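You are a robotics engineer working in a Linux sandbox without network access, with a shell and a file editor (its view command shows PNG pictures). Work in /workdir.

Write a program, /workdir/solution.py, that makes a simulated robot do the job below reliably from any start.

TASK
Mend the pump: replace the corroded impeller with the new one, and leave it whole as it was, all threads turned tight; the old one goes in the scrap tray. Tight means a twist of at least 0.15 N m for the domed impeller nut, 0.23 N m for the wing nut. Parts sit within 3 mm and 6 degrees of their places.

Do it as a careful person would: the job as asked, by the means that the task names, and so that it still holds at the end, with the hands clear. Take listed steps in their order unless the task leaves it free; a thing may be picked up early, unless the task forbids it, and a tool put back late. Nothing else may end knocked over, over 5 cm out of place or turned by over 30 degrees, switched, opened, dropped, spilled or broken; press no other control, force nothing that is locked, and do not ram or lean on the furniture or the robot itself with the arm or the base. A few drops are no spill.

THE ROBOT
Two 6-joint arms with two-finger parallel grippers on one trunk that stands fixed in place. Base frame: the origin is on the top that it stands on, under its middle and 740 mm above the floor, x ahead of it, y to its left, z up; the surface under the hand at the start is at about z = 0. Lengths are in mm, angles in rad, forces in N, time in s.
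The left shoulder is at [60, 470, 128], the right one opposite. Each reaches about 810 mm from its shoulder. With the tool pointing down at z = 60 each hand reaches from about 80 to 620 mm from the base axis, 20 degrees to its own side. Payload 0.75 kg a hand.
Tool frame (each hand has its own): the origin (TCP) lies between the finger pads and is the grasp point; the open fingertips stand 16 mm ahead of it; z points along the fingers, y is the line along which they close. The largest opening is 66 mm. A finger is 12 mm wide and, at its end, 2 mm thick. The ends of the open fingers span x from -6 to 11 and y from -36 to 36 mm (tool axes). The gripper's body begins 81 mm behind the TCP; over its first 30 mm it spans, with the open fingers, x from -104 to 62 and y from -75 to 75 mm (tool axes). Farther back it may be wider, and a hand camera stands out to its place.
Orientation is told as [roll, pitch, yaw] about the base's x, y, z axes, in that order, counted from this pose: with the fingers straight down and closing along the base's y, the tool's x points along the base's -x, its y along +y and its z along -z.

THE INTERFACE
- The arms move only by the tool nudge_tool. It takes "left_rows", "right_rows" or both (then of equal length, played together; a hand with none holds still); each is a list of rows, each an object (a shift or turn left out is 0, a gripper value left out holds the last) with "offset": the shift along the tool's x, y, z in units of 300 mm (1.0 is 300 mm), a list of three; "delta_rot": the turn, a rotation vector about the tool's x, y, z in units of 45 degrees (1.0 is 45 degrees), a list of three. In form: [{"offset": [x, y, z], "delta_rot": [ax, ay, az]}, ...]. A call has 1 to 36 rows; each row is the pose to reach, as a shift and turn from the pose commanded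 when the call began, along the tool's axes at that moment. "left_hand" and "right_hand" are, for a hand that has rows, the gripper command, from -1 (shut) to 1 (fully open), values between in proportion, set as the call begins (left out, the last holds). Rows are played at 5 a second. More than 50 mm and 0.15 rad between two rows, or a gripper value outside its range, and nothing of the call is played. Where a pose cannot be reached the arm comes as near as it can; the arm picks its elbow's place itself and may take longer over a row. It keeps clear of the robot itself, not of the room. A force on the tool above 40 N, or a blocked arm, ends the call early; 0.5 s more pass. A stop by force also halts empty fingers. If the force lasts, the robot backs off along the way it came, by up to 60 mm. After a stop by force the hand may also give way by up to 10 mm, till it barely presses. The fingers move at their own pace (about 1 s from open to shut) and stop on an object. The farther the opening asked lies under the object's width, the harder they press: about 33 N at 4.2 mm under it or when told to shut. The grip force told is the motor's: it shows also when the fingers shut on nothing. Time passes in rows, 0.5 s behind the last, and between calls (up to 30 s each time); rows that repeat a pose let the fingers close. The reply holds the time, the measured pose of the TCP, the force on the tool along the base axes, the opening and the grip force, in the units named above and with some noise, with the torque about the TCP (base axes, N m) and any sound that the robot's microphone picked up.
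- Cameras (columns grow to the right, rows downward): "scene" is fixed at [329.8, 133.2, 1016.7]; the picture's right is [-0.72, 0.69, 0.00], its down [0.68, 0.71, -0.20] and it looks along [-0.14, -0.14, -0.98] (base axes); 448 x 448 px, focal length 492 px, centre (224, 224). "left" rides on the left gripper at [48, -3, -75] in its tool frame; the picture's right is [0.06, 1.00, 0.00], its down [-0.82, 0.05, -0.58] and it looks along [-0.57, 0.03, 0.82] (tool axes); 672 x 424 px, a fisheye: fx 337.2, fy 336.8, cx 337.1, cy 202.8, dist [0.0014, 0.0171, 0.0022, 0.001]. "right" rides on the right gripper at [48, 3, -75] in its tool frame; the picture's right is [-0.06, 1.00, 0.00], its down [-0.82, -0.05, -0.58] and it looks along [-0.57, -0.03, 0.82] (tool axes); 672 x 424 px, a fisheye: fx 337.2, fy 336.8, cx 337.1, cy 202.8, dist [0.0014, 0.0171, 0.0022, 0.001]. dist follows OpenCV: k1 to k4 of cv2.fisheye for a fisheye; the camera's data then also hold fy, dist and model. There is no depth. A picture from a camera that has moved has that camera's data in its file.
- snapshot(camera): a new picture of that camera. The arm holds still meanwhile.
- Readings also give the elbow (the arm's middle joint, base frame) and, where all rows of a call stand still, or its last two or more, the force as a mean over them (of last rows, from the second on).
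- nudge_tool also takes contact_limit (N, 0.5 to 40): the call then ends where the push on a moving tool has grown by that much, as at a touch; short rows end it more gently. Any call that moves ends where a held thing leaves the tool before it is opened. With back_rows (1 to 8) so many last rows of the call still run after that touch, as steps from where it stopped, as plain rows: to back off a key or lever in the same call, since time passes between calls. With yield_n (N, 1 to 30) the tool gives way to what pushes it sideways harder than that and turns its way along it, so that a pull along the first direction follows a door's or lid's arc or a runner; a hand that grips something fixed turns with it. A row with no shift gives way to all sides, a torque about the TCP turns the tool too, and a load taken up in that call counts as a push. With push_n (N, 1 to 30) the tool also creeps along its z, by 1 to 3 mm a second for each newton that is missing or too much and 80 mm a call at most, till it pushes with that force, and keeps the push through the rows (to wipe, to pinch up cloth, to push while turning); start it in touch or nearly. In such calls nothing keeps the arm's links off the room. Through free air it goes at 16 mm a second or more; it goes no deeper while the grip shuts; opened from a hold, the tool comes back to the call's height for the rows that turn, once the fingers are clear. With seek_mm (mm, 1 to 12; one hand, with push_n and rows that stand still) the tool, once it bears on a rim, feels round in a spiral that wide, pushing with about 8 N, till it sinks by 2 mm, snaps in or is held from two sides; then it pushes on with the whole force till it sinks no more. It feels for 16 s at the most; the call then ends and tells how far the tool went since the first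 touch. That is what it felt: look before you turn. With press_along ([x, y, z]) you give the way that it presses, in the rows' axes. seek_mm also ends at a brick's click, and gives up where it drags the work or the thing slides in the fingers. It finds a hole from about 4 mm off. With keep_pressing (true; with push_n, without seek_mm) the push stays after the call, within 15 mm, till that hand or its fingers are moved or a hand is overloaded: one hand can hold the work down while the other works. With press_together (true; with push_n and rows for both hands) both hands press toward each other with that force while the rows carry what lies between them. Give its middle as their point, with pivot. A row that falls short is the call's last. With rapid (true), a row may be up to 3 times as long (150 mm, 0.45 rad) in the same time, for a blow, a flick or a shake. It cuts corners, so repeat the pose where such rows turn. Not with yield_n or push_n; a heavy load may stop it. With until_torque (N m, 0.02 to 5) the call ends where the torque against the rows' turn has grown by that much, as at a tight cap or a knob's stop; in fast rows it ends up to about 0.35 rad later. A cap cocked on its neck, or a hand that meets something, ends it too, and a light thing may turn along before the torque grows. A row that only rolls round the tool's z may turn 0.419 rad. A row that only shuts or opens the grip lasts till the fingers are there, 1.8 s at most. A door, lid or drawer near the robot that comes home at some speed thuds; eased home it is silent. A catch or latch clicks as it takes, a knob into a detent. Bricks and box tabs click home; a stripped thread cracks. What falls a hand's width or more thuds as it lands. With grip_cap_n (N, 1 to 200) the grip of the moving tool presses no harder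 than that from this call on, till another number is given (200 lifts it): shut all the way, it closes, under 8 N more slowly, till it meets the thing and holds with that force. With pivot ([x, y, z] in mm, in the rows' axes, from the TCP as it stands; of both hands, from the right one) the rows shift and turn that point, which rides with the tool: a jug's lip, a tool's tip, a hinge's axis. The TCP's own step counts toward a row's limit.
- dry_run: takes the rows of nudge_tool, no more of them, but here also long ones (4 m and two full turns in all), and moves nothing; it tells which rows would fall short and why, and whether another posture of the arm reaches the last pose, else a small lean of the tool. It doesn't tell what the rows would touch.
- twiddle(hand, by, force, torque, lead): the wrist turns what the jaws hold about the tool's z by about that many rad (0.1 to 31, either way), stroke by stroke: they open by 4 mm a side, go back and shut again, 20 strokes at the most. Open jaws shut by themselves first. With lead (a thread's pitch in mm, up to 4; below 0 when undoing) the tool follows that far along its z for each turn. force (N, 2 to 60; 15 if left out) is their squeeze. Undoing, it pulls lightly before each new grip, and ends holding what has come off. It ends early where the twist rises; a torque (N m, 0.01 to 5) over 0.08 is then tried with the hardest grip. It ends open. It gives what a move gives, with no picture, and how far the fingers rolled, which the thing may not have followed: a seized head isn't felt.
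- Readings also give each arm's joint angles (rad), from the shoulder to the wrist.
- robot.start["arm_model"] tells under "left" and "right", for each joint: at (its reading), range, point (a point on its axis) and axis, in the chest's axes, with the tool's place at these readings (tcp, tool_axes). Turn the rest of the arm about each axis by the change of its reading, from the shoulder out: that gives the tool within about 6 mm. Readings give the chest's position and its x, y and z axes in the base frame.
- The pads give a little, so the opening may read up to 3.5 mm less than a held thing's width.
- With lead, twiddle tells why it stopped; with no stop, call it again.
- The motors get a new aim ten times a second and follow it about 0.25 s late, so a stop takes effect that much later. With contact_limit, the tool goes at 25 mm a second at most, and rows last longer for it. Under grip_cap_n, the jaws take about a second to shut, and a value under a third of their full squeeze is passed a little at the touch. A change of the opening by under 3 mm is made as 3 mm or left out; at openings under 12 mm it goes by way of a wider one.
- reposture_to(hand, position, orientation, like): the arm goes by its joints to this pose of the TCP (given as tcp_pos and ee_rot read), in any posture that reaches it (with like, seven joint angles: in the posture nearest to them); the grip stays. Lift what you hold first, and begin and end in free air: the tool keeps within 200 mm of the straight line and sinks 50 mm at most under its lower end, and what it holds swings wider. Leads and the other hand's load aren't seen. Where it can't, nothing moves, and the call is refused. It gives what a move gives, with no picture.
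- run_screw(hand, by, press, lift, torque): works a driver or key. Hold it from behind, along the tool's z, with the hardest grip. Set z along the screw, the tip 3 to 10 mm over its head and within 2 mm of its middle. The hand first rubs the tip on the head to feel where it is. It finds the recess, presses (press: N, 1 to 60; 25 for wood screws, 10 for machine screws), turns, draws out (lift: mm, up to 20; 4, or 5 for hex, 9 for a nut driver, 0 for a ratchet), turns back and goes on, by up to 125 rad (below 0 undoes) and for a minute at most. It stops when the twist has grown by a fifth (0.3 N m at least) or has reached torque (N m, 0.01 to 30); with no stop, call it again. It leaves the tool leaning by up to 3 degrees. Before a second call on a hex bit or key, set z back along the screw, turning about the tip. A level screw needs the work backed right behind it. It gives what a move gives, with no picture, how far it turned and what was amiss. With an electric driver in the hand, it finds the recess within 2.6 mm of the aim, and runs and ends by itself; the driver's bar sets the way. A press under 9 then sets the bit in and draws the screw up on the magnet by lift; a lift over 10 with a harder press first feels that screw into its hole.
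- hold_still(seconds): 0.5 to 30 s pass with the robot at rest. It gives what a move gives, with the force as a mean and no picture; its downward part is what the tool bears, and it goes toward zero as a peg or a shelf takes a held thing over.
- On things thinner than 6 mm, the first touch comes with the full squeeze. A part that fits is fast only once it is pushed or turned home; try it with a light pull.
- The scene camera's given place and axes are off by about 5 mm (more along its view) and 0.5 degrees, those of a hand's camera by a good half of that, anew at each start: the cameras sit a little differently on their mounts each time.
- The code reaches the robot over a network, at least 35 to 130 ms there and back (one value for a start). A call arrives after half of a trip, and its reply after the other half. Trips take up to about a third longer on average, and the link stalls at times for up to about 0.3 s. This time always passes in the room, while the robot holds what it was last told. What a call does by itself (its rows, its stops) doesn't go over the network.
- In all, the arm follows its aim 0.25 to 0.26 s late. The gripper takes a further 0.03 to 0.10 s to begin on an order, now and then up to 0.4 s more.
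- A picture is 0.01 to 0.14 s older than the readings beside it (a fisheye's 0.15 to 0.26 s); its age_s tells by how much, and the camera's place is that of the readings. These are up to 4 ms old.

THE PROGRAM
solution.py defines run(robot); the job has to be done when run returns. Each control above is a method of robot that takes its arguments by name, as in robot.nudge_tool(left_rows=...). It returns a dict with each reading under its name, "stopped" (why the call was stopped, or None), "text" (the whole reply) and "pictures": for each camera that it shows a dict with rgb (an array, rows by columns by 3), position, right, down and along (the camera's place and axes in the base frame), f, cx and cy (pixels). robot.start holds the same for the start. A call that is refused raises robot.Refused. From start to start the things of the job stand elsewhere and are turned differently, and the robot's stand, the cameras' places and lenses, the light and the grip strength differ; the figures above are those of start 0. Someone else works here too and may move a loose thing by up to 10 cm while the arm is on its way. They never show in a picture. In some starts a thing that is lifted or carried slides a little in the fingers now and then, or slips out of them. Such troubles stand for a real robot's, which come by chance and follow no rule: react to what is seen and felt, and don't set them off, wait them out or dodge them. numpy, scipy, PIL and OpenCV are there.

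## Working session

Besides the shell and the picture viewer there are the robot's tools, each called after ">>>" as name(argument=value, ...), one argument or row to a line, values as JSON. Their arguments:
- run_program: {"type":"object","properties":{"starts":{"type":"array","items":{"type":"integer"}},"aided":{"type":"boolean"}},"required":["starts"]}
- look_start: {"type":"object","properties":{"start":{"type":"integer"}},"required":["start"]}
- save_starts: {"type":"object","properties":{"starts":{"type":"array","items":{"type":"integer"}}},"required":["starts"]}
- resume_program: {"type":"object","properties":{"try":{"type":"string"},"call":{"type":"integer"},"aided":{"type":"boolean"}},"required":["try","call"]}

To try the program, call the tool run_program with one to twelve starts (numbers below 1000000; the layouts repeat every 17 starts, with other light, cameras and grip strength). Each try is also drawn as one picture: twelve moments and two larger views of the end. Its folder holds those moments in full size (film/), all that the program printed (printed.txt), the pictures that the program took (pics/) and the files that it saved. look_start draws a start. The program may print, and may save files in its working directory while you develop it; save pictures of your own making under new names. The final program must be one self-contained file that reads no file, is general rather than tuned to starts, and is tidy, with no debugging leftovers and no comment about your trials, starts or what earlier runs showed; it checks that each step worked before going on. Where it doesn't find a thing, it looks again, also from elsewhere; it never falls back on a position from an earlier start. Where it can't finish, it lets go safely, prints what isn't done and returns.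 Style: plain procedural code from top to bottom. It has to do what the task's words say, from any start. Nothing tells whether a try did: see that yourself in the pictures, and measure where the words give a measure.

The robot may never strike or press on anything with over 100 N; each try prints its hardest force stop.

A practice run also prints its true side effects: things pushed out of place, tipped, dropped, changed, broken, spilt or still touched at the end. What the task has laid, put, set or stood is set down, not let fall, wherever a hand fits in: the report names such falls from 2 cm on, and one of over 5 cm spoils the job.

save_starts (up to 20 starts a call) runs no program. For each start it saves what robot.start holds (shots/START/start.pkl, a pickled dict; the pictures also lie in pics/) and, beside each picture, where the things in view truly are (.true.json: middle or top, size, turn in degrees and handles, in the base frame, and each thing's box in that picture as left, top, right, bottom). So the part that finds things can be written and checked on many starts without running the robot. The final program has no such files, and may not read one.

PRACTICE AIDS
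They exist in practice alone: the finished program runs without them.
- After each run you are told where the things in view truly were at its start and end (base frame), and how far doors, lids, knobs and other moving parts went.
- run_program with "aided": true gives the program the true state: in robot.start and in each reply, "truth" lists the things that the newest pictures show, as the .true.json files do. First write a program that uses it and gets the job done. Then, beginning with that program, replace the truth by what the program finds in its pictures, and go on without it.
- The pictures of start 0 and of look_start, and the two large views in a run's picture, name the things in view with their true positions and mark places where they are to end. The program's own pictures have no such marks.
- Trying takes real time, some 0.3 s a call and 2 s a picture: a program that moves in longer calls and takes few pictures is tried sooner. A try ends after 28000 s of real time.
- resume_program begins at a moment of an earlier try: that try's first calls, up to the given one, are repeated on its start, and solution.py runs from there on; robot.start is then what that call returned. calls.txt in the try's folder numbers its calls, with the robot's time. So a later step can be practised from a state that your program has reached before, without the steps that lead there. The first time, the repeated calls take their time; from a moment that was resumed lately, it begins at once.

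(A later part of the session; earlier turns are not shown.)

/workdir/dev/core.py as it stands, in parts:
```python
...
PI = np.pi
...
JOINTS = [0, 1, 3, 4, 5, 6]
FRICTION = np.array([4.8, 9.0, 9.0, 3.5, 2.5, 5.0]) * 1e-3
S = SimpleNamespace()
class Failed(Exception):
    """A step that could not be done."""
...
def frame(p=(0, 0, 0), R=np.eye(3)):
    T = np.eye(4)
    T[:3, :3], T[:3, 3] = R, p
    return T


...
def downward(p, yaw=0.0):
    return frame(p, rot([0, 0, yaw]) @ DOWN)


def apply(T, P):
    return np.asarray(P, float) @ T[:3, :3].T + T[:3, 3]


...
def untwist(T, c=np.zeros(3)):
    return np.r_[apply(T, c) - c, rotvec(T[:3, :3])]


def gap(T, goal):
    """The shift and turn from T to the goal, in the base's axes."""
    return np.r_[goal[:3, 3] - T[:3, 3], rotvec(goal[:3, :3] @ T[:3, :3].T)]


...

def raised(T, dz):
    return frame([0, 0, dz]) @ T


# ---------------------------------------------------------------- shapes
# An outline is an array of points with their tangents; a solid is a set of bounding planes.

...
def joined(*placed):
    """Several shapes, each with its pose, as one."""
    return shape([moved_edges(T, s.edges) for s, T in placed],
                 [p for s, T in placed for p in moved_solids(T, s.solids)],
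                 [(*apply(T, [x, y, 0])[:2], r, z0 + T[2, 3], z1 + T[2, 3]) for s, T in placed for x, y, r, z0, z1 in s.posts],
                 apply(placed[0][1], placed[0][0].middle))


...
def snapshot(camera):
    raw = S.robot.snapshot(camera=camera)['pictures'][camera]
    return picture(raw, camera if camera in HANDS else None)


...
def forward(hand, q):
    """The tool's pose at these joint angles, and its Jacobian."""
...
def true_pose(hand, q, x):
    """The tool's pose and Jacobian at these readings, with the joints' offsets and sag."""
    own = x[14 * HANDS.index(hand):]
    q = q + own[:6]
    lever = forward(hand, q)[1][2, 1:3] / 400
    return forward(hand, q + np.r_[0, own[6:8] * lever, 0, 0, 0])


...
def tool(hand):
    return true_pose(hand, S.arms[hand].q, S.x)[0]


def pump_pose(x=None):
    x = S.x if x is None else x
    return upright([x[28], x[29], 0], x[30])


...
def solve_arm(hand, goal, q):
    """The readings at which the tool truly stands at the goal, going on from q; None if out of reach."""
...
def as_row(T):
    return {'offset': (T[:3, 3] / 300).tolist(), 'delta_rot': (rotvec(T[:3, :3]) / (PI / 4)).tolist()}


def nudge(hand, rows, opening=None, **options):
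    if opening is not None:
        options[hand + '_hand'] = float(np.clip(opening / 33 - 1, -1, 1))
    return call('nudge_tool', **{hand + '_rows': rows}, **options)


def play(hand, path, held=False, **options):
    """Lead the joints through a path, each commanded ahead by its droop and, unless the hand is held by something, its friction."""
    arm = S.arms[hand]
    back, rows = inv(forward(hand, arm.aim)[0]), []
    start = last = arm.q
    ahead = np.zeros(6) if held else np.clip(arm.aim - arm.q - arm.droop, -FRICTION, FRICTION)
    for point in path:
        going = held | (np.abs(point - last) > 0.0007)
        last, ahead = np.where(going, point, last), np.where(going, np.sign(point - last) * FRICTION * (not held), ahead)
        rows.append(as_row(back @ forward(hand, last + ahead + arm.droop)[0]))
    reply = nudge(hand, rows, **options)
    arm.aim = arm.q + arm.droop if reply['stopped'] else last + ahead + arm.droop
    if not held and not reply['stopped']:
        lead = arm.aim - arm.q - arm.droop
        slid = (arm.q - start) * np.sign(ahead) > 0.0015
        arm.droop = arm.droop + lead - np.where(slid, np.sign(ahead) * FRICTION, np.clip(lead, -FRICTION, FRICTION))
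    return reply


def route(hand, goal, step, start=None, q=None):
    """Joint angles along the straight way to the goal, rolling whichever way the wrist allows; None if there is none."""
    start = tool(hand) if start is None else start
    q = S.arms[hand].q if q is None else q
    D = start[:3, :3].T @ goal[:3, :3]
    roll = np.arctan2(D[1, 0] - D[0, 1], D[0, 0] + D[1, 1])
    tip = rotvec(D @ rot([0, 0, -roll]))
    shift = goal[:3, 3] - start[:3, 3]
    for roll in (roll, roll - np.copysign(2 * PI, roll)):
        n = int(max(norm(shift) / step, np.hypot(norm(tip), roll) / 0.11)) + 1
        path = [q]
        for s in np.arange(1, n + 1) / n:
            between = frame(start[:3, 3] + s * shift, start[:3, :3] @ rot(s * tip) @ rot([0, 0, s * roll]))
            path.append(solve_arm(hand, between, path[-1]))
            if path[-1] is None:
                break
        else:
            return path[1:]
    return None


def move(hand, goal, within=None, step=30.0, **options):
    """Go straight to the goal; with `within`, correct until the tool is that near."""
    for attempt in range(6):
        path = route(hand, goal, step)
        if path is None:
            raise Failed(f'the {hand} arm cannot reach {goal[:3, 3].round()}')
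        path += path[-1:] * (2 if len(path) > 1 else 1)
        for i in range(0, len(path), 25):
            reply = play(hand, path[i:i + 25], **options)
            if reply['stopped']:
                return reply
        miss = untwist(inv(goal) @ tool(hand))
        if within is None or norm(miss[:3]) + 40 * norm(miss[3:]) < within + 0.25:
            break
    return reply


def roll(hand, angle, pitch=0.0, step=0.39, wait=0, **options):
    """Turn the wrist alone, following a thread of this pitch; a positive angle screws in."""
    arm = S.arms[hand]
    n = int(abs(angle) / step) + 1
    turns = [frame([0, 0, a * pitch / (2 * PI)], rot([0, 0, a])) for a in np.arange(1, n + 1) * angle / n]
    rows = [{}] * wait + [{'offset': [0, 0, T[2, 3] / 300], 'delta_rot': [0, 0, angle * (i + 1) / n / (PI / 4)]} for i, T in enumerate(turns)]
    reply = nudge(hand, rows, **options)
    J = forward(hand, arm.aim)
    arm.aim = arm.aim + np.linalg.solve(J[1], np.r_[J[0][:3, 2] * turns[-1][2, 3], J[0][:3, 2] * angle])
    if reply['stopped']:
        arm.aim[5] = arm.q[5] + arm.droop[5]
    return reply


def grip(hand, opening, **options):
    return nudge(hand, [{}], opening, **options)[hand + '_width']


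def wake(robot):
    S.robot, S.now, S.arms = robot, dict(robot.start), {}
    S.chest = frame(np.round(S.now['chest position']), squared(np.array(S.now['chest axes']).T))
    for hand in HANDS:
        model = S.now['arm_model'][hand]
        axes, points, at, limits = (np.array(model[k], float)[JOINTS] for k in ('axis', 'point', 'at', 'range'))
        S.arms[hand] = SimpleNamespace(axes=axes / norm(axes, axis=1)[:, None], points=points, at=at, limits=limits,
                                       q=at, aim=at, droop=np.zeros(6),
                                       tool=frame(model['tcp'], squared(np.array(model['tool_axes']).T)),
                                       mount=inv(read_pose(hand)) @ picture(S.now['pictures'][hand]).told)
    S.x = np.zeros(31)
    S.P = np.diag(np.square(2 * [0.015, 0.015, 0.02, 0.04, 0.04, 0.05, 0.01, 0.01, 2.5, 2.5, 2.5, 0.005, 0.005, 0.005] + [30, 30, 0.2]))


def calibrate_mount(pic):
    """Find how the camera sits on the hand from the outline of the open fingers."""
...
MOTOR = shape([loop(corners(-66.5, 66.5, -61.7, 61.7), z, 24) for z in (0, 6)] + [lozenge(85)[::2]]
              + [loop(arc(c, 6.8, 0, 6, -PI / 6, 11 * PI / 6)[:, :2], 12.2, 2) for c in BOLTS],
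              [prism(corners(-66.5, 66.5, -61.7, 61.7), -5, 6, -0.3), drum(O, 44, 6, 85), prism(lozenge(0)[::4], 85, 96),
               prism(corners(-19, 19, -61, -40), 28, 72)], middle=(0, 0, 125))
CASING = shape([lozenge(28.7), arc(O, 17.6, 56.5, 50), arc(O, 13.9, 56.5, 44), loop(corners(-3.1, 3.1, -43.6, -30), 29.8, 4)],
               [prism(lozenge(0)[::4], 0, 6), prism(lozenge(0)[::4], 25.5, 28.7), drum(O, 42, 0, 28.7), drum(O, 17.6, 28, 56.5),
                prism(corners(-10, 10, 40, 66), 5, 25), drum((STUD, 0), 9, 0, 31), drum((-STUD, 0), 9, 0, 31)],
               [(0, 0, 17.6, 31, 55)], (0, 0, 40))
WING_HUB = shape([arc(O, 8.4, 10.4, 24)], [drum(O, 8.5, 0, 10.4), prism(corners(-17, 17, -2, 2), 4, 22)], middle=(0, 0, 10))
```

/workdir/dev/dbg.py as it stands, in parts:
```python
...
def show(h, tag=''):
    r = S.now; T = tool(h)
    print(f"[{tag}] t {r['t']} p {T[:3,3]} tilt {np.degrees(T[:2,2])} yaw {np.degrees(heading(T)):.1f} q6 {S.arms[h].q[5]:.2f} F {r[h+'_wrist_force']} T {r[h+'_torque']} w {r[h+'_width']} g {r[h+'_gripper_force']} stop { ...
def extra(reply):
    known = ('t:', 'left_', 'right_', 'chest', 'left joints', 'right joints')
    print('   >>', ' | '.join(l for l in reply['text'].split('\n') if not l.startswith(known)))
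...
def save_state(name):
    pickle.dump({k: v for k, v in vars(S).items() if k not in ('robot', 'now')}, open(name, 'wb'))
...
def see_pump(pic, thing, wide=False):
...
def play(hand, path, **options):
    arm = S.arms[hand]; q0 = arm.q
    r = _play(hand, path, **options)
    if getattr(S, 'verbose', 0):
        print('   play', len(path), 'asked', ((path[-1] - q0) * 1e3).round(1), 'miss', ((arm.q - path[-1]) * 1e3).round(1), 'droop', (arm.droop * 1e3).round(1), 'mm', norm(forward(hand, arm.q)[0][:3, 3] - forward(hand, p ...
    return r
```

View /workdir/start0/pics/000_scene.png

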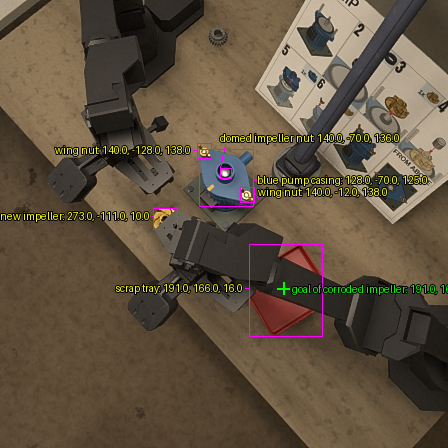

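```bash
cd /workdir; ls runs/007_start6 runs/007_start6/film; python3 - <<'E'
import cv2,glob
for f in sorted(glob.glob('/workdir/runs/007_start6/film/*'))[:14]: print(f, cv2.imread(f).shape)
E
```

```text
runs/007_start6:
arms.pkl
calls.txt
film
film.png
pics
pics.pkl
printed.txt
solution.py
state.pkl

runs/007_start6/film:
00_0s.png
01_17s.png
02_28s.png
03_40s.png
04_53s.png
05_69s.png
06_94s.png
07_105s.png
08_119s.png
09_135s.png
10_153s.png
11_153s.png
/workdir/runs/007_start6/film/00_0s.png (400, 640, 3)
/workdir/runs/007_start6/film/01_17s.png (400, 640, 3)
/workdir/runs/007_start6/film/02_28s.png (400, 640, 3)
/workdir/runs/007_start6/film/03_40s.png (400, 640, 3)
/workdir/runs/007_start6/film/04_53s.png (400, 640, 3)
/workdir/runs/007_start6/film/05_69s.png (400, 640, 3)
/workdir/runs/007_start6/film/06_94s.png (400, 640, 3)
/workdir/runs/007_start6/film/07_105s.png (400, 640, 3)
/workdir/runs/007_start6/film/08_119s.png (400, 640, 3)
/workdir/runs/007_start6/film/09_135s.png (400, 640, 3)
/workdir/runs/007_start6/film/10_153s.png (400, 640, 3)
/workdir/runs/007_start6/film/11_153s.png (400, 640, 3)
```

View /workdir/runs/007_start6/film.png

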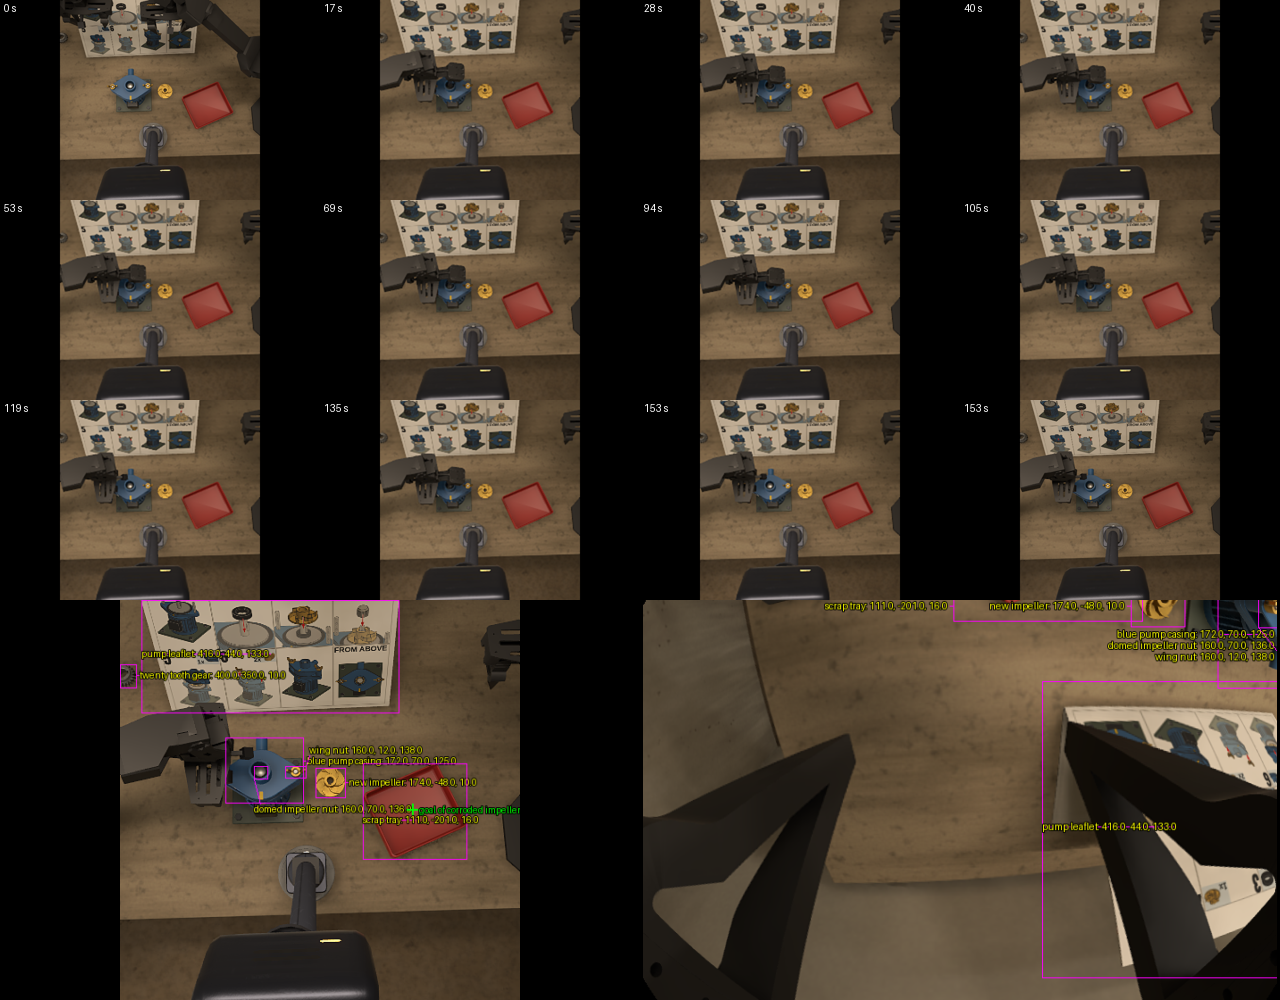

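```bash
cd /workdir; python3 - <<'E'
s=open('dev/core.py').read()
a=s.index('def play(hand'); b=s.index('def route(')
s=s[:a]+'''def play(hand, path, held=False, **options):
    """Lead the joints through a path, each commanded ahead by its droop and, unless the hand is held by something, its friction."""
    arm = S.arms[hand]
    back, rows = inv(forward(hand, arm.aim)[0]), []
    start, last, aim, side = arm.q, arm.q, arm.aim, np.zeros(6)
    for point in path:
        going = held | (np.abs(point - last) > 0.0007)
        side = np.where(going, np.sign(point - last) * (not held), side)
        last, aim = np.where(going, point, last), np.where(going, point + arm.lead[:, 0] + side * arm.lead[:, 1], aim)
        rows.append(as_row(back @ forward(hand, aim)[0]))
    reply = nudge(hand, rows, **options)
    arm.doubt[:, 0, 0] += 3e-4 ** 2 + (0.008 * np.abs(arm.q - start)[:5].max()) ** 2
    if reply['stopped']:
        lose_aim(hand)
        return reply
    arm.aim = aim
    for j in np.flatnonzero(side):
        H = np.array([1, side[j]])
        gain = arm.doubt[j] @ H / (H @ arm.doubt[j] @ H + 1.3e-3 ** 2)
        arm.lead[j] += gain * (aim[j] - arm.q[j] - H @ arm.lead[j])
        arm.doubt[j] -= np.outer(gain, H @ arm.doubt[j])
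    arm.lead[:, 1] = np.clip(arm.lead[:, 1], 0.3 * FRICTION, 1.8 * FRICTION)
    return reply


def lose_aim(hand):
    """After a stop the commanded pose is known only roughly."""
    arm = S.arms[hand]
    arm.aim = arm.q + arm.lead[:, 0]
    arm.doubt[:, 0, 0] += FRICTION ** 2


'''+s[b:]
a=s.index('def move(hand'); b=s.index('def roll(')
s=s[:a]+'''def move(hand, goal, within=None, step=30.0, **options):
    """Go straight to the goal; with `within`, correct until the fingertips are that near."""
    path = route(hand, goal, step)
    if path is None:
        raise Failed(f'the {hand} arm cannot reach {goal[:3, 3].round()}')
    path += path[-1:] * (2 if len(path) > 1 else 1)
    for i in range(0, len(path), 25):
        reply = play(hand, path[i:i + 25], **options)
        if reply['stopped']:
            return reply
    for _ in range(6 if within else 0):
        T, J = true_pose(hand, S.arms[hand].q, S.x)
        miss = gap(T @ TIP, goal @ TIP)
        across = goal[:3, :2].T @ miss[:3]
        if norm(across) > 3 or abs(goal[:3, 2] @ miss[:3]) > 0.6 + within or norm(miss[3:]) > 0.025:
            q = solve_arm(hand, goal, S.arms[hand].q)
        elif norm(across) > within:
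            swing = goal[:3, :2].T @ (J[:3] + np.cross(J[3:].T, T[:3, :3] @ TIP[:3, 3]).T)
            q = S.arms[hand].q + np.r_[0, 0, 0, np.linalg.solve(swing[:, 3:5], across), 0]
        else:
            break
        reply = play(hand, [q, q])
    return reply


'''+s[b:]
s=s.replace("arm.aim[5] = arm.q[5] + arm.droop[5]","arm.aim[5] = arm.q[5] + arm.lead[5, 0]")
s=s.replace("q=at, aim=at, droop=np.zeros(6),","q=at, aim=at, lead=np.c_[np.zeros(6), FRICTION],\n                                       doubt=np.array([np.diag([0.01, 0.3 * f]) ** 2 for f in FRICTION]),")
s=s.replace("FRICTION = np.array([4.8, 9.0, 9.0, 3.5, 2.5, 5.0]) * 1e-3","FRICTION = np.array([4.2, 8.0, 8.0, 3.0, 2.5, 4.0]) * 1e-3")
s=s.replace("def raised(T, dz):\n    return frame([0, 0, dz]) @ T\n","def raised(T, dz):\n    return frame([0, 0, dz]) @ T\n\n\nTIP = frame([0, 0, 15])\n")
open('dev/core.py','w').write(s)
s=open('dev/dbg.py').read()
s=s.replace("'droop', (arm.droop * 1e3).round(1), 'mm', norm(forward(hand, arm.q)[0][:3, 3] - forward(hand, path[-1])[0][:3, 3]).round(2))","'fr', (arm.lead[:, 1] * 1e3).round(1), 'mm', (forward(hand, arm.q)[0][:3, 3] - forward(hand, path[-1])[0][:3, 3]).round(1))")
open('dev/dbg.py','w').write(s)
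E
cat > dev/x3.py <<'E'
def run(robot):
    wake(robot); S.verbose = 1
    h = 'left'; rng = np.random.default_rng(1)
    for k in range(16):
        p = np.array([200, 150, 200]) + rng.normal(size=3) * 30
        if k % 2: p = tool(h)[:3, 3] + [0, 0, -10]
        print(k); G = downward(p, -1.0); move(h, G, within=.4, step=8 if k % 2 else 30)
        print('  end', untwist(inv(G @ TIP) @ tool(h) @ TIP) * [1, 1, 1, 57, 57, 57])
E
cat dev/core.py dev/dbg.py dev/x3.py > solution.py
```

```text
(no output)
```

>>> run_program(
  starts=[1,6],
  aided=true,
)

```text
start 1: the program ran to its end; ended at 85 s after 77 calls; force stops 0; side effects: none; picture: runs/009_start1/film.png
truly, at the start (base frame, mm): new impeller middle [209.0, -68.0, 10.0], turned 82.0 degrees; blue pump casing middle [172.0, 70.0, 125.0], turned -90.0 degrees; domed impeller nut middle [160.0, 70.0, 136.0], turned -90.0 degrees; wing nut middle [160.0, 128.0, 138.0], turned -90.0 degrees; wing nut middle [160.0, 12.0, 138.0], turned -90.0 degrees; corroded impeller middle [160.0, 70.0, 117.0], turned -90.0 degrees; scrap top [262.0, -269.0, 4.0], turned -115.0 degrees; pump leaflet middle [464.0, 76.0, 133.0], turned -100.0 degrees; scrap tray middle [262.0, -269.0, 16.0], turned -115.0 degrees; twenty tooth gear middle [400.0, 350.0, 10.0], turned -82.0 degrees
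truly, at the end (base frame, mm): new impeller middle [209.0, -68.0, 10.0], turned 82.0 degrees; blue pump casing middle [172.0, 70.0, 125.0], turned -90.0 degrees; domed impeller nut middle [160.0, 70.0, 136.0], turned -90.0 degrees; wing nut middle [160.0, 128.0, 138.0], turned -90.0 degrees; wing nut middle [160.0, 12.0, 138.0], turned -90.0 degrees; corroded impeller middle [160.0, 70.0, 117.0], turned -90.0 degrees; scrap top [262.0, -269.0, 4.0], turned -115.0 degrees; pump leaflet middle [464.0, 76.0, 133.0], turned -100.0 degrees; scrap tray middle [262.0, -269.0, 16.0], turned -115.0 degrees; twenty tooth gear middle [400.0, 350.0, 10.0], turned -82.0 degrees
fr [4.6 9.5 6.9 2.2 2.5 4.5] mm [ 0.7 -1.   1. ]
   play 2 asked [0.  0.  0.  1.8 6.  0. ] miss [-1.1 -2.  -1.4 -1.3 -4.8 -0.2] fr [4.6 9.5 6.9 2.2 2.5 4.5] mm [ 1.  -0.8  1.2]
   play 2 asked [ 1.8  5.1  0.5  0.1  6.7 -3.2] miss [ 0.  -2.2 -0.4 -0.5  0.6  2. ] fr [4.6 9.7 6.9 2.2 2.5 4.6] mm [0.  0.2 1. ]
  end [ 0.16  0.15 -0.98 -0.   -0.11 -0.11]
13
   play 4 asked [ -0.3   3.5  28.9   0.5 -30.4  -2.3] miss [ 0.4  0.6  0.5  0.  -1.1  2.4] fr [4.6 9.6 6.9 2.2 2.5 4.7] mm [-0.1 -0.2 -0.4]
  end [-0.11 -0.19  0.4   0.   -0.   -0.11]
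14
   play 2 asked [-51.7 -50.8  60.1  -0.   -9.3 -53.7] miss [ 1.7  2.4 -0.1 -3.   3.4  2. ] fr [4.7 9.7 6.9 2.2 2.5 4.7] mm [-0.2  0.4 -0.9]
   play 2 asked [ 0.   0.   0.  -0.1 -2.7  0. ] miss [-0.1 -0.3  0.4  0.1  2.6 -2.1] fr [4.7 9.7 6.9 2.2 2.6 4.7] mm [-0.2  0.6  0. ]
   play 2 asked [ 0.   0.   0.   0.1 -3.2  0. ] miss [-0.1 -0.3  0.4 -0.1  3.1 -0.1] fr [4.7 9.7 6.9 2.2 2.6 4.7] mm [-0.2  0.7  0. ]
   play 2 asked [ 0.   0.   0.   0.3 -3.6  0. ] miss [-3.  -1.1  1.   2.3 -4.  -2.2] fr [4.7 9.7 6.9 2.2 2.6 4.7] mm [ 0.8 -0.2  0.1]
   play 2 asked [0.  0.  0.  2.9 2.6 0. ] miss [ 0.1 -5.1  5.4 -2.9 -2.8  0.1] fr [4.7 9.7 6.9 2.2 2.6 4.7] mm [0.1 1.1 0.3]
   play 2 asked [ 0.   0.   0.   2.7 -4.5  0. ] miss [-0.9  0.2  0.1  0.3 -1.4 -2.2] fr [4.7 9.7 6.9 2.2 2.6 4.7] mm [ 0.4 -0.2 -0.1]
   play 2 asked [0.  0.  0.  1.3 1.4 0. ] miss [-0.8 -0.  -0.3 -0.3 -1.3 -2.9] fr [4.7 9.7 6.9 2.2 2.7 4.7] mm [ 0.4 -0.2  0.1]
  end [-0.4   0.28  0.45  0.29 -0.4   0.23]
15
   play 4 asked [  1.9   8.7  22.5  -3.6 -23.5   6.3] miss [-1.3  2.2 -1.8 -4.2  4.4 -3.8] fr [4.8 9.7 6.9 2.1 2.7 4.9] mm [ 1.1  0.8 -0.3]
   play 2 asked [ 0.   0.   0.   6.5 -1.9  0. ] miss [-1.1 -0.6  2.7  0.7 -0.6  4. ] fr [4.8 9.7 6.9 2.1 2.7 4.9] mm [ 0.1  0.6 -0.6]
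   play 2 asked [ 0.   0.   0.   1.3 -2.7  0. ] miss [ 0.3  0.3  0.3 -1.3  2.1  2.3] fr [4.8 9.7 6.9 2.1 2.7 4.9] mm [-0.1  0.5 -0.2]
   play 2 asked [ 2.1 -1.9 -1.3 -3.  -1.3 -2.6] miss [ 0.2  2.1 -0.2 -4.  -1.   3.7] fr [4.8 9.8 6.9 2.  2.7 5. ] mm [ 0.8 -0.1 -0.7]
   play 2 asked [0.  0.  0.  3.6 1.8 0. ] miss [ 0.1 -2.1 -1.1 -0.8  4.9  0.8] fr [4.8 9.8 6.9 2.  2.6 5. ] mm [-0.2  0.8  1.1]
   play 2 asked [ 0.   0.   0.   0.6 -4.1  0. ] miss [-0.4 -1.2 -0.2  2.8  1.8 -2.8] fr [4.8 9.8 6.9 2.  2.6 5. ] mm [-0.5  0.2  0.5]
   play 2 asked [ 0.   0.   0.  -2.  -1.8  0. ] miss [ 0.8 -0.4  0.1 -3.1 -3.1  0.5] fr [4.8 9.8 6.9 1.9 2.6 5. ] mm [ 0.5 -0.4  0.1]
  end [-0.68  0.23 -1.   -0.11 -0.28 -0.06]

start 6: the program ran to its end; ended at 89 s after 83 calls; force stops 0; side effects: none; picture: runs/009_start6/film.png
truly, at the start (base frame, mm): new impeller middle [174.0, -48.0, 10.0], turned 167.0 degrees; blue pump casing middle [172.0, 70.0, 125.0], turned -90.0 degrees; domed impeller nut middle [160.0, 70.0, 136.0], turned -90.0 degrees; wing nut middle [160.0, 128.0, 138.0], turned -90.0 degrees; wing nut middle [160.0, 12.0, 138.0], turned -90.0 degrees; scrap top [111.0, -201.0, 4.0], turned -68.0 degrees; pump leaflet middle [416.0, 44.0, 133.0], turned -89.0 degrees; twenty tooth gear middle [400.0, 350.0, 10.0], turned -82.0 degrees; scrap tray middle [111.0, -201.0, 16.0], turned -68.0 degrees
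truly, at the end (base frame, mm): new impeller middle [174.0, -48.0, 10.0], turned 167.0 degrees; blue pump casing middle [172.0, 70.0, 125.0], turned -90.0 degrees; domed impeller nut middle [160.0, 70.0, 136.0], turned -90.0 degrees; wing nut middle [160.0, 128.0, 138.0], turned -90.0 degrees; wing nut middle [160.0, 12.0, 138.0], turned -90.0 degrees; scrap top [111.0, -201.0, 4.0], turned -68.0 degrees; pump leaflet middle [416.0, 44.0, 133.0], turned -89.0 degrees; twenty tooth gear middle [400.0, 350.0, 10.0], turned -82.0 degrees; scrap tray middle [111.0, -201.0, 16.0], turned -68.0 degrees
  1.9] miss [-2.   4.5 -2.2  1.2  2.5 -4.1] fr [4.2 9.  8.7 2.3 1.4 6.2] mm [ 0.6 -0.1 -1.1]
   play 2 asked [ 2.  -4.5  2.2 -1.2 -2.6  4.1] miss [-1.7  4.4 -2.4  1.2  2.8 -3.8] fr [4.3 9.1 8.8 2.4 1.4 6.3] mm [ 0.5 -0.1 -1. ]
   play 2 asked [0.  0.  0.  2.  0.9 0. ] miss [ 4.4 -0.5  1.  -2.  -1.4  4.4] fr [4.3 9.1 8.8 2.4 1.4 6.3] mm [-1.3 -0.4 -0.1]
   play 2 asked [-2.7 -3.9  1.3 -1.2 -2.3 -0.6] miss [ 2.8  3.1 -0.4  1.2  2.1  0.7] fr [4.4 9.2 8.8 2.4 1.5 6.3] mm [-1.3 -0.3 -1.1]
   play 2 asked [-2.8 -3.1  0.4 -1.2 -2.1 -0.7] miss [ 1.7 -0.4  2.2 -2.9 -5.2  1.9] fr [4.5 9.2 8.8 2.4 1.4 6.3] mm [ 0.1 -0.5 -0.5]
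  end [-0.53 -0.16  0.5  -0.11 -0.23 -0.  ]
14
   play 2 asked [-53.  -49.8  57.2   2.9  -4.  -53.2] miss [-1.1  2.7 -4.9  5.3  3.2  1.4] fr [4.4 9.2 8.8 2.3 1.4 6.4] mm [-0.3 -0.9  0.4]
   play 2 asked [ 0.   0.   0.  -3.3  3.1  0. ] miss [-0.7 -5.1  5.7  3.7  3.4 -1.7] fr [4.4 9.2 8.8 2.3 1.4 6.4] mm [-1.3  2.   0.2]
   play 2 asked [  0.    0.    0.   -2.4 -11.1   0. ] miss [ 0.   0.  -0.  -1.3  2.7 -1.7] fr [4.4 9.2 8.8 2.3 1.4 6.4] mm [0.  0.6 0. ]
   play 2 asked [ 0.   0.   0.   1.2 -2.6  0. ] miss [-0.1 -0.3  0.1 -1.2  2.9 -0.1] fr [4.4 9.2 8.8 2.4 1.4 6.4] mm [0.  0.7 0.1]
   play 2 asked [ 0.   0.   0.   1.4 -3.1  0. ] miss [ 0.1  0.4 -0.8  1.6 -2.2  1.8] fr [4.4 9.2 8.8 2.3 1.4 6.4] mm [-0.1 -0.7  0.1]
   play 2 asked [ 0.   0.   0.  -1.7  3.2  0. ] miss [ 1.3 -1.   1.2  0.1  4.   1.4] fr [4.4 9.2 8.8 2.3 1.3 6.4] mm [-0.9  0.9  0. ]
   play 2 asked [ 0.   0.   0.  -2.3 -5.6  0. ] miss [-0.1  0.1 -0.1 -3.1  4.6 -1.6] fr [4.4 9.2 8.8 2.3 1.4 6.4] mm [0.3 1.1 0. ]
  end [ 0.82  0.87 -0.85 -0.11 -0.    0.  ]
15
   play 4 asked [ -1.    3.2  29.5   2.  -33.1  -1.2] miss [ 0.2 -3.  -0.3  3.  -2.4 -0.1] fr [4.4 9.3 8.8 2.2 1.3 6.4] mm [-0.5 -0.6  1.2]
   play 2 asked [-0.2  3.   0.3 -3.   2.4  0.1] miss [-0.8 -3.   3.5  3.6 -3.2  0.7] fr [4.4 9.4 8.8 2.3 1.4 6.4] mm [-0.5  0.2  0.1]
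   play 2 asked [ 0.   0.   0.  -2.1 -1.5  0. ] miss [ 0.5  4.   0.  -3.1  2.6 -0.9] fr [4.4 9.4 8.8 2.3 1.4 6.4] mm [ 0.3  0.4 -1.5]
   play 2 asked [ 0.4 -1.  -3.5  1.6  2.1  0.2] miss [-0.9  0.7 -0.6 -0.4 -2.1 -0.8] fr [4.4 9.4 8.8 2.3 1.5 6.4] mm [ 0.6 -0.4 -0.1]
   play 2 asked [0.  0.  0.  1.9 2.9 0. ] miss [-0.1  0.2 -2.  -1.9 -1.2 -0.1] fr [4.4 9.4 8.8 2.3 1.5 6.4] mm [ 0.7 -0.5  0.5]
   play 2 asked [0.  0.  0.  2.2 3.5 0. ] miss [ 0.5 -0.5 -0.3  0.5  0.9  2.2] fr [4.4 9.4 8.8 2.3 1.5 6.4] mm [-0.3  0.   0.3]
  end [ 0.19 -0.28 -0.7   0.11  0.11 -0.11]
```

```bash
cd /workdir; sed -i 's/for _ in range(6 if within else 0):/for _ in range(4 if within else 0):/' dev/core.py
cat > dev/x4.py <<'E'
def tr(name, cam):
    out = [t for t in S.robot.snapshot(camera=cam).get('truth', []) if name in t['name']]
    print('   truth', [(t['name'], t.get('centre'), t['yaw'], t.get('tilt')) for t in out]); return out
def unscrew(h, T0, opening, pitch, first):
    for k in range(1, 25):
        roll(h, -PI, pitch, wait=5, opening=0, step=.39 if k > 1 else .1); show(h, f'st{k}')
        if k >= first:
            T = tool(h); move(h, raised(T, 3)); dz = tool(h)[2, 3] - T[2, 3]; show(h, f'pull {dz:.1f}')
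            if dz > 1.8: return
            move(h, T)
        roll(h, PI, wait=3, opening=opening)
        if k % 3 == 0: move(h, raised(T0, pitch / 2 * k))
def park(h, p, yaw, z, opening):
    T = tool(h); move(h, raised(T, 215 - T[2, 3])); move(h, downward([*p, 215], yaw)); move(h, downward([*p, z + 8], yaw), within=1); show(h, 'hover')
    r = move(h, downward([*p, z - 6], yaw), step=1.5, contact_limit=8); show(h, 'touch'); extra(r)
    snapshot(h)
    grip(h, opening); move(h, raised(tool(h), 30)); snapshot(h)
    move(h, raised(tool(h), 40)); snapshot(h)
    T = tool(h); move(h, raised(T, 215 - T[2, 3]))
def run(robot):
    wake(robot)
    t = [t for t in robot.start['truth'] if t['name'].startswith('domed')][0]
    S.x[28:31] = t['centre'][0], t['centre'][1], np.radians(t['yaw'])
    h = 'left'
    P = pump_pose()
    whole = joined((MOTOR, frame()), (CASING, frame([0, 0, 96])), (WING_HUB, frame([58, 0, 127])), (WING_HUB, frame([-58, 0, 127])))
    move('right', downward([150, -330, 300]))
    c = P[:3, 3]
    for k, yaw in enumerate((0, -1.57, -3.0)):
        move(h, downward(c + [0, 0, 215 if k else 240], yaw) @ frame([15, 0, 0]))
        pic = snapshot(h)
        if k == 0:
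            f = calibrate_mount(pic); print('fingers', f.score, S.x[8:14])
        see_pump(pic, whole, k == 0)
    for side, spot in ((-1, (40, 230)), (1, (90, 200))):
        S.tag = 'wing'
        P = pump_pose(); nut = apply(P, [side * 58, 0, 0])
        move(h, downward(nut + [0, 0, 175], -1.57), within=.7, opening=41); show(h, 'above')
        P = see_pump(snapshot(h), whole); nut = apply(P, [side * 58, 0, 0])
        T0 = downward(nut + [0, 0, 145.5], -1.57)
        move(h, T0, within=.7, step=8); show(h, 'down')
        unscrew(h, T0, 41, 1.25, 11)
        snapshot(h)
        move(h, raised(tool(h), 12), step=4); snapshot(h); tr('wing', h)
        park(h, spot, -1.57, 18.5, 41); tr('wing', h)
    save_state('state1.pkl'); robot.hold_still(seconds=.7)
    S.tag = 'casing'
    P = pump_pose(); c = P[:3, 3]
    move(h, downward(c + [0, 0, 200], -3.14), opening=55); see_pump(snapshot(h), whole)
    move(h, downward(c + [0, 0, 147], -3.14), within=.7, step=10); show(h, 'down'); snapshot(h)
    grip(h, 0); show(h, 'grip'); snapshot(h)
    for k in range(5):
        move(h, raised(tool(h), 13), step=3); show(h, 'lift'); snapshot(h)
    tr('casing', h)
    park(h, (190, 270), -3.14, 51, 55); tr('casing', h)
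    S.tag = 'open'
    for yaw, z, back in ((0, 215, 15), (-1.57, 190, 10), (-3.1, 190, 10), (-4.6, 215, 15)):
        move(h, downward(c + [0, 0, z], yaw) @ frame([back, 0, 0]), opening=66); see_pump(snapshot(h), MOTOR)
    tr('', h)
    save_state('state2.pkl'); robot.hold_still(seconds=.7)
E
cat dev/core.py dev/dbg.py dev/x4.py > solution.py
```

```text
(no output)
```

>>> run_program(
  starts=[6],
  aided=true,
)

```text
start 6: the program crashed; ended at 23 s after 13 calls; force stops 0; side effects: none; picture: runs/010_start6/film.png
truly, at the start (base frame, mm): new impeller middle [174.0, -48.0, 10.0], turned 167.0 degrees; blue pump casing middle [172.0, 70.0, 125.0], turned -90.0 degrees; domed impeller nut middle [160.0, 70.0, 136.0], turned -90.0 degrees; wing nut middle [160.0, 128.0, 138.0], turned -90.0 degrees; wing nut middle [160.0, 12.0, 138.0], turned -90.0 degrees; scrap top [111.0, -201.0, 4.0], turned -68.0 degrees; pump leaflet middle [416.0, 44.0, 133.0], turned -89.0 degrees; twenty tooth gear middle [400.0, 350.0, 10.0], turned -82.0 degrees; scrap tray middle [111.0, -201.0, 16.0], turned -68.0 degrees
truly, at the end (base frame, mm): new impeller middle [174.0, -48.0, 10.0], turned 167.0 degrees; blue pump casing middle [172.0, 70.0, 125.0], turned -90.0 degrees; domed impeller nut middle [160.0, 70.0, 136.0], turned -90.0 degrees; wing nut middle [160.0, 128.0, 138.0], turned -90.0 degrees; wing nut middle [160.0, 12.0, 138.0], turned -90.0 degrees; scrap top [111.0, -201.0, 4.0], turned -68.0 degrees; pump leaflet middle [416.0, 44.0, 133.0], turned -89.0 degrees; scrap tray middle [111.0, -201.0, 16.0], turned -68.0 degrees; twenty tooth gear middle [400.0, 350.0, 10.0], turned -82.0 degrees
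fingers 0.9786677058328245 [ 2.32 -1.16 -2.2  -0.    0.    0.  ]
pump fit 0.68 424 [-14.92  12.31   1.19   2.04   2.55   4.11]
pump fit 0.67 357 [ 2.07  1.76  0.21  0.02 -0.1  -0.01]
pump fit 0.66 370 [ 0.15 -0.02  0.43 -0.21 -0.06  0.01]
[above] t 20.9 p [162.48 127.35 175.47] tilt [-0.19 -0.  ] yaw -89.6 q6 -0.23 F [0.3, -2.4, 0.9] T [0.01, -0.02, -0.06] w 41.0 g 0.1 stop None
pump fit 0.62 381 [-0.17  0.81  0.36 -0.12 -0.18 -0.15]
[down] t 23.0 p [162.76 128.03 145.12] tilt [ 0.06 -0.07] yaw -89.6 q6 -0.21 F [0.4, 0.2, 0.8] T [0.0, 0.03, -0.05] w 41.0 g 0.0 stop None
Traceback (most recent call last):
  File "solution.py", line 676, in run
    unscrew(h, T0, 41, 1.25, 11)
    ~~~~~~~^^^^^^^^^^^^^^^^^^^^^
  File "solution.py", line 640, in unscrew
    roll(h, -PI, pitch, wait=5, opening=0, step=.39 if k > 1 else .1); show(h, f'st{k}')
    ~~~~^^^^^^^^^^^^^^^^^^^^^^^^^^^^^^^^^^^^^^^^^^^^^^^^^^^^^^^^^^^^^
  File "solution.py", line 527, in roll
    reply = nudge(hand, rows, **options)
  File "solution.py", line 440, in nudge
    return call('nudge_tool', **{hand + '_rows': rows}, **options)
  File "solution.py", line 426, in call
    reply = getattr(S.robot, control)(**arguments)
Refused: the rows must be a list of 1 to 36 entries
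```

```bash
cd /workdir; sed -i 's/step=.39 if k > 1 else .1)/step=.39 if k > 1 else .12)/' dev/x4.py; cat dev/core.py dev/dbg.py dev/x4.py > solution.py
```

```text
(no output)
```

>>> run_program(
  starts=[6],
  aided=true,
)

```text
start 6: the program crashed; ended at 288 s after 131 calls; force stops 0; side effects: none; picture: runs/011_start6/film.png
truly, at the start (base frame, mm): new impeller middle [174.0, -48.0, 10.0], turned 167.0 degrees; blue pump casing middle [172.0, 70.0, 125.0], turned -90.0 degrees; domed impeller nut middle [160.0, 70.0, 136.0], turned -90.0 degrees; wing nut middle [160.0, 128.0, 138.0], turned -90.0 degrees; wing nut middle [160.0, 12.0, 138.0], turned -90.0 degrees; scrap top [111.0, -201.0, 4.0], turned -68.0 degrees; pump leaflet middle [416.0, 44.0, 133.0], turned -89.0 degrees; twenty tooth gear middle [400.0, 350.0, 10.0], turned -82.0 degrees; scrap tray middle [111.0, -201.0, 16.0], turned -68.0 degrees
truly, at the end (base frame, mm): new impeller middle [174.0, -48.0, 10.0], turned 167.0 degrees; blue pump casing middle [171.0, 70.0, 125.0], turned -90.0 degrees; domed impeller nut middle [160.0, 70.0, 136.0], turned -90.0 degrees; wing nut middle [35.0, 235.0, 11.0], turned -113.0 degrees; wing nut middle [86.0, 208.0, 11.0], turned -96.0 degrees; scrap top [111.0, -201.0, 4.0], turned -68.0 degrees; scrap tray middle [111.0, -201.0, 16.0], turned -68.0 degrees; pump leaflet middle [416.0, 44.0, 133.0], turned -89.0 degrees; twenty tooth gear middle [400.0, 350.0, 10.0], turned -82.0 degrees
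[162.33  10.99 153.46] tilt [1.06 0.8 ] yaw 88.4 q6 2.98 F [-4.5, 10.5, 2.2] T [0.16, 0.14, -0.12] w 15.8 g 31.5 stop None
[pull 0.1] t 251.4 p [162.43  10.99 153.55] tilt [1.14 0.83] yaw 89.0 q6 2.99 F [-1.4, 3.2, -14.5] T [-0.04, 0.11, -0.05] w 15.8 g 31.6 stop None
[st13] t 260.5 p [162.32  12.   155.6 ] tilt [1.26 1.05] yaw 89.6 q6 3.00 F [-4.2, 10.4, 3.0] T [0.16, 0.11, -0.02] w 15.8 g 32.4 stop None
[pull 6.2] t 261.5 p [163.62   9.29 161.77] tilt [1.57 0.41] yaw 89.9 q6 3.01 F [-0.4, 1.4, -1.8] T [-0.02, 0.03, -0.03] w 15.8 g 32.3 stop None
   truth [('wing nut', [35.0, 235.0, 11.0], -113.0, 0), ('wing nut', [162.0, 7.0, 165.0], 83.0, 2)]
[hover] t 278.9 p [ 90.11 200.    26.16] tilt [0.29 0.31] yaw -89.9 q6 -0.03 F [-0.2, 1.6, -1.4] T [-0.01, -0.02, 0.01] w 15.8 g 32.0 stop None
[touch] t 280.6 p [ 90.27 200.73  20.87] tilt [0.29 0.71] yaw -89.9 q6 -0.02 F [0.9, 0.4, 2.1] T [-0.02, 0.01, -0.01] w 15.8 g 32.1 stop stopped in row 4 (left hand): the force on the tool changed by as much as was asked; the commanded pose now lies on the row's line, as far along as the tool got
   >> stopped in row 4 (left hand): the force on the tool changed by as much as was asked; the commanded pose now lies on the row's line, as far along as the tool got
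   truth [('wing nut', [35.0, 235.0, 11.0], -113.0, 0), ('wing nut', [86.0, 208.0, 11.0], -96.0, 0)]
Traceback (most recent call last):
  File "solution.py", line 683, in run
    move(h, downward(c + [0, 0, 200], -3.14), opening=55); see_pump(snapshot(h), whole)
    ~~~~^^^^^^^^^^^^^^^^^^^^^^^^^^^^^^^^^^^^^^^^^^^^^^^^^
  File "solution.py", line 503, in move
    reply = play(hand, path[i:i + 25], **options)
  File "solution.py", line 631, in play
    r = _play(hand, path, **options)
  File "solution.py", line 453, in play
    reply = nudge(hand, rows, **options)
  File "solution.py", line 440, in nudge
    return call('nudge_tool', **{hand + '_rows': rows}, **options)
  File "solution.py", line 426, in call
    reply = getattr(S.robot, control)(**arguments)
Refused: row 1 steps farther than a row can; nothing moved
```

```bash
cd /workdir; cut -c1-190 runs/011_start6/printed.txt | grep -v '^\[st[2-9]\]'
```

```text
fingers 0.9773500157065218 [ 2.33 -1.14 -2.23 -0.    0.    0.  ]
pump fit 0.65 424 [-14.75  12.33   1.     2.02   2.53   4.02]
pump fit 0.65 351 [ 1.81  1.87  0.68 -0.06 -0.04  0.06]
pump fit 0.64 371 [ 0.27 -0.36  0.25 -0.25 -0.07  0.05]
[above] t 19.7 p [162.97 127.42 175.18] tilt [ 0.15 -0.16] yaw -89.9 q6 -0.23 F [0.6, -0.7, 0.6] T [-0.03, 0.0, 0.01] w 41.0 g 0.1 stop None
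pump fit 0.62 380 [-1.11  0.47  0.05 -0.12  0.03 -0.37]
[down] t 23.8 p [163.28 127.08 145.86] tilt [-0.12 -0.03] yaw -90.2 q6 -0.23 F [-1.0, -0.2, -1.3] T [0.0, -0.04, 0.03] w 41.0 g 0.1 stop None
[st1] t 31.2 p [164.02 124.46 147.71] tilt [ 0.03 -0.96] yaw 89.1 q6 2.90 F [1.4, -3.1, -2.2] T [-0.06, -0.05, -0.06] w 15.5 g 32.4 stop None
[st10] t 98.7 p [163.63 125.4  149.4 ] tilt [1.43 0.62] yaw 88.9 q6 2.92 F [-1.9, 2.1, 7.3] T [0.12, 0.19, -0.07] w 15.8 g 32.2 stop None
[st11] t 105.8 p [163.45 124.8  147.83] tilt [1.32 0.51] yaw 89.1 q6 2.92 F [-0.1, -2.2, 0.8] T [0.01, 0.14, -0.09] w 15.8 g 31.9 stop None
[pull 0.1] t 106.9 p [163.33 124.7  147.89] tilt [1.28 0.77] yaw 89.6 q6 2.93 F [-2.9, 3.7, -12.4] T [-0.02, 0.13, 0.02] w 15.8 g 31.8 stop None
[st12] t 115.0 p [163.57 127.68 148.79] tilt [1.16 0.88] yaw 89.7 q6 2.93 F [-4.5, 7.6, 3.3] T [0.11, 0.22, -0.08] w 15.8 g 32.3 stop None
[pull -0.0] t 116.0 p [163.56 127.68 148.77] tilt [1.19 0.95] yaw 90.0 q6 2.94 F [-2.1, 3.2, -12.5] T [0.01, 0.17, -0.01] w 15.8 g 32.2 stop None
[st13] t 125.1 p [163.39 126.79 157.91] tilt [1.6  0.57] yaw 88.8 q6 2.92 F [-3.2, 7.5, -0.2] T [0.13, 0.02, -0.03] w 15.8 g 32.3 stop None
[pull 4.3] t 126.1 p [164.28 124.78 162.18] tilt [ 1.83 -0.03] yaw 89.3 q6 2.93 F [0.0, 0.1, -1.6] T [0.01, 0.01, -0.04] w 15.8 g 31.7 stop None
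   truth [('wing nut', [162.0, 124.0, 164.0], 67.0, 4), ('wing nut', [160.0, 12.0, 138.0], -90.0, 0)]
[hover] t 141.4 p [ 39.93 229.41  26.41] tilt [-0.1  -0.55] yaw -90.4 q6 0.14 F [0.2, -1.2, 0.2] T [0.01, 0.0, -0.03] w 15.8 g 32.5 stop None
[touch] t 142.9 p [ 40.01 229.2   23.3 ] tilt [-0.15 -0.49] yaw -90.1 q6 0.14 F [-0.2, -1.1, 1.5] T [-0.04, 0.0, 0.0] w 15.8 g 31.9 stop stopped in row 4 (left hand): the force on the tool c
   >> stopped in row 4 (left hand): the force on the tool changed by as much as was asked; the commanded pose now lies on the row's line, as far along as the tool got
   truth [('wing nut', [35.0, 235.0, 11.0], -113.0, 0), ('wing nut', [160.0, 12.0, 138.0], -90.0, 0)]
[above] t 154.5 p [162.8   10.89 175.07] tilt [ 0.   -0.12] yaw -89.6 q6 -0.15 F [0.5, -1.6, 0.1] T [-0.02, -0.01, -0.01] w 41.0 g 0.1 stop None
pump fit 0.75 122 [ 0.27 -0.91  0.43 -0.1   0.14  0.03]
[down] t 159.6 p [162.25  10.21 145.51] tilt [-0.17  0.09] yaw -89.6 q6 -0.14 F [0.2, 2.4, -1.3] T [-0.02, -0.03, -0.04] w 41.0 g 0.0 stop None
[st1] t 167.0 p [162.66   8.41 146.22] tilt [-0.25  0.07] yaw 89.9 q6 2.99 F [-0.2, 1.3, 0.1] T [0.06, 0.02, -0.09] w 15.5 g 31.9 stop None
[st10] t 233.9 p [162.32   9.69 151.68] tilt [1.16 0.6 ] yaw 88.9 q6 2.99 F [-1.1, -0.8, 1.6] T [0.16, 0.14, -0.06] w 15.8 g 32.2 stop None
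[st11] t 241.3 p [162.31   7.5  152.37] tilt [ 1.37 -0.08] yaw 88.7 q6 2.99 F [0.4, -4.4, 0.2] T [0.07, 0.17, -0.06] w 15.8 g 32.3 stop None
[pull -0.0] t 242.3 p [162.21   7.4  152.37] tilt [ 1.35 -0.05] yaw 89.4 q6 3.00 F [0.1, 0.7, -12.8] T [-0.04, 0.06, -0.03] w 15.8 g 31.9 stop None
[st12] t 250.4 p [162.33  10.99 153.46] tilt [1.06 0.8 ] yaw 88.4 q6 2.98 F [-4.5, 10.5, 2.2] T [0.16, 0.14, -0.12] w 15.8 g 31.5 stop None
[pull 0.1] t 251.4 p [162.43  10.99 153.55] tilt [1.14 0.83] yaw 89.0 q6 2.99 F [-1.4, 3.2, -14.5] T [-0.04, 0.11, -0.05] w 15.8 g 31.6 stop None
[st13] t 260.5 p [162.32  12.   155.6 ] tilt [1.26 1.05] yaw 89.6 q6 3.00 F [-4.2, 10.4, 3.0] T [0.16, 0.11, -0.02] w 15.8 g 32.4 stop None
[pull 6.2] t 261.5 p [163.62   9.29 161.77] tilt [1.57 0.41] yaw 89.9 q6 3.01 F [-0.4, 1.4, -1.8] T [-0.02, 0.03, -0.03] w 15.8 g 32.3 stop None
   truth [('wing nut', [35.0, 235.0, 11.0], -113.0, 0), ('wing nut', [162.0, 7.0, 165.0], 83.0, 2)]
[hover] t 278.9 p [ 90.11 200.    26.16] tilt [0.29 0.31] yaw -89.9 q6 -0.03 F [-0.2, 1.6, -1.4] T [-0.01, -0.02, 0.01] w 15.8 g 32.0 stop None
[touch] t 280.6 p [ 90.27 200.73  20.87] tilt [0.29 0.71] yaw -89.9 q6 -0.02 F [0.9, 0.4, 2.1] T [-0.02, 0.01, -0.01] w 15.8 g 32.1 stop stopped in row 4 (left hand): the force on the tool c
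   >> stopped in row 4 (left hand): the force on the tool changed by as much as was asked; the commanded pose now lies on the row's line, as far along as the tool got
   truth [('wing nut', [35.0, 235.0, 11.0], -113.0, 0), ('wing nut', [86.0, 208.0, 11.0], -96.0, 0)]
Traceback (most recent call last):
  File "solution.py", line 683, in run
    move(h, downward(c + [0, 0, 200], -3.14), opening=55); see_pump(snapshot(h), whole)
    ~~~~^^^^^^^^^^^^^^^^^^^^^^^^^^^^^^^^^^^^^^^^^^^^^^^^^
  File "solution.py", line 503, in move
    reply = play(hand, path[i:i + 25], **options)
  File "solution.py", line 631, in play
    r = _play(hand, path, **options)
  File "solution.py", line 453, in play
    reply = nudge(hand, rows, **options)
  File "solution.py", line 440, in nudge
    return call('nudge_tool', **{hand + '_rows': rows}, **options)
  File "solution.py", line 426, in call
    reply = getattr(S.robot, control)(**arguments)
Refused: row 1 steps farther than a row can; nothing moved
```

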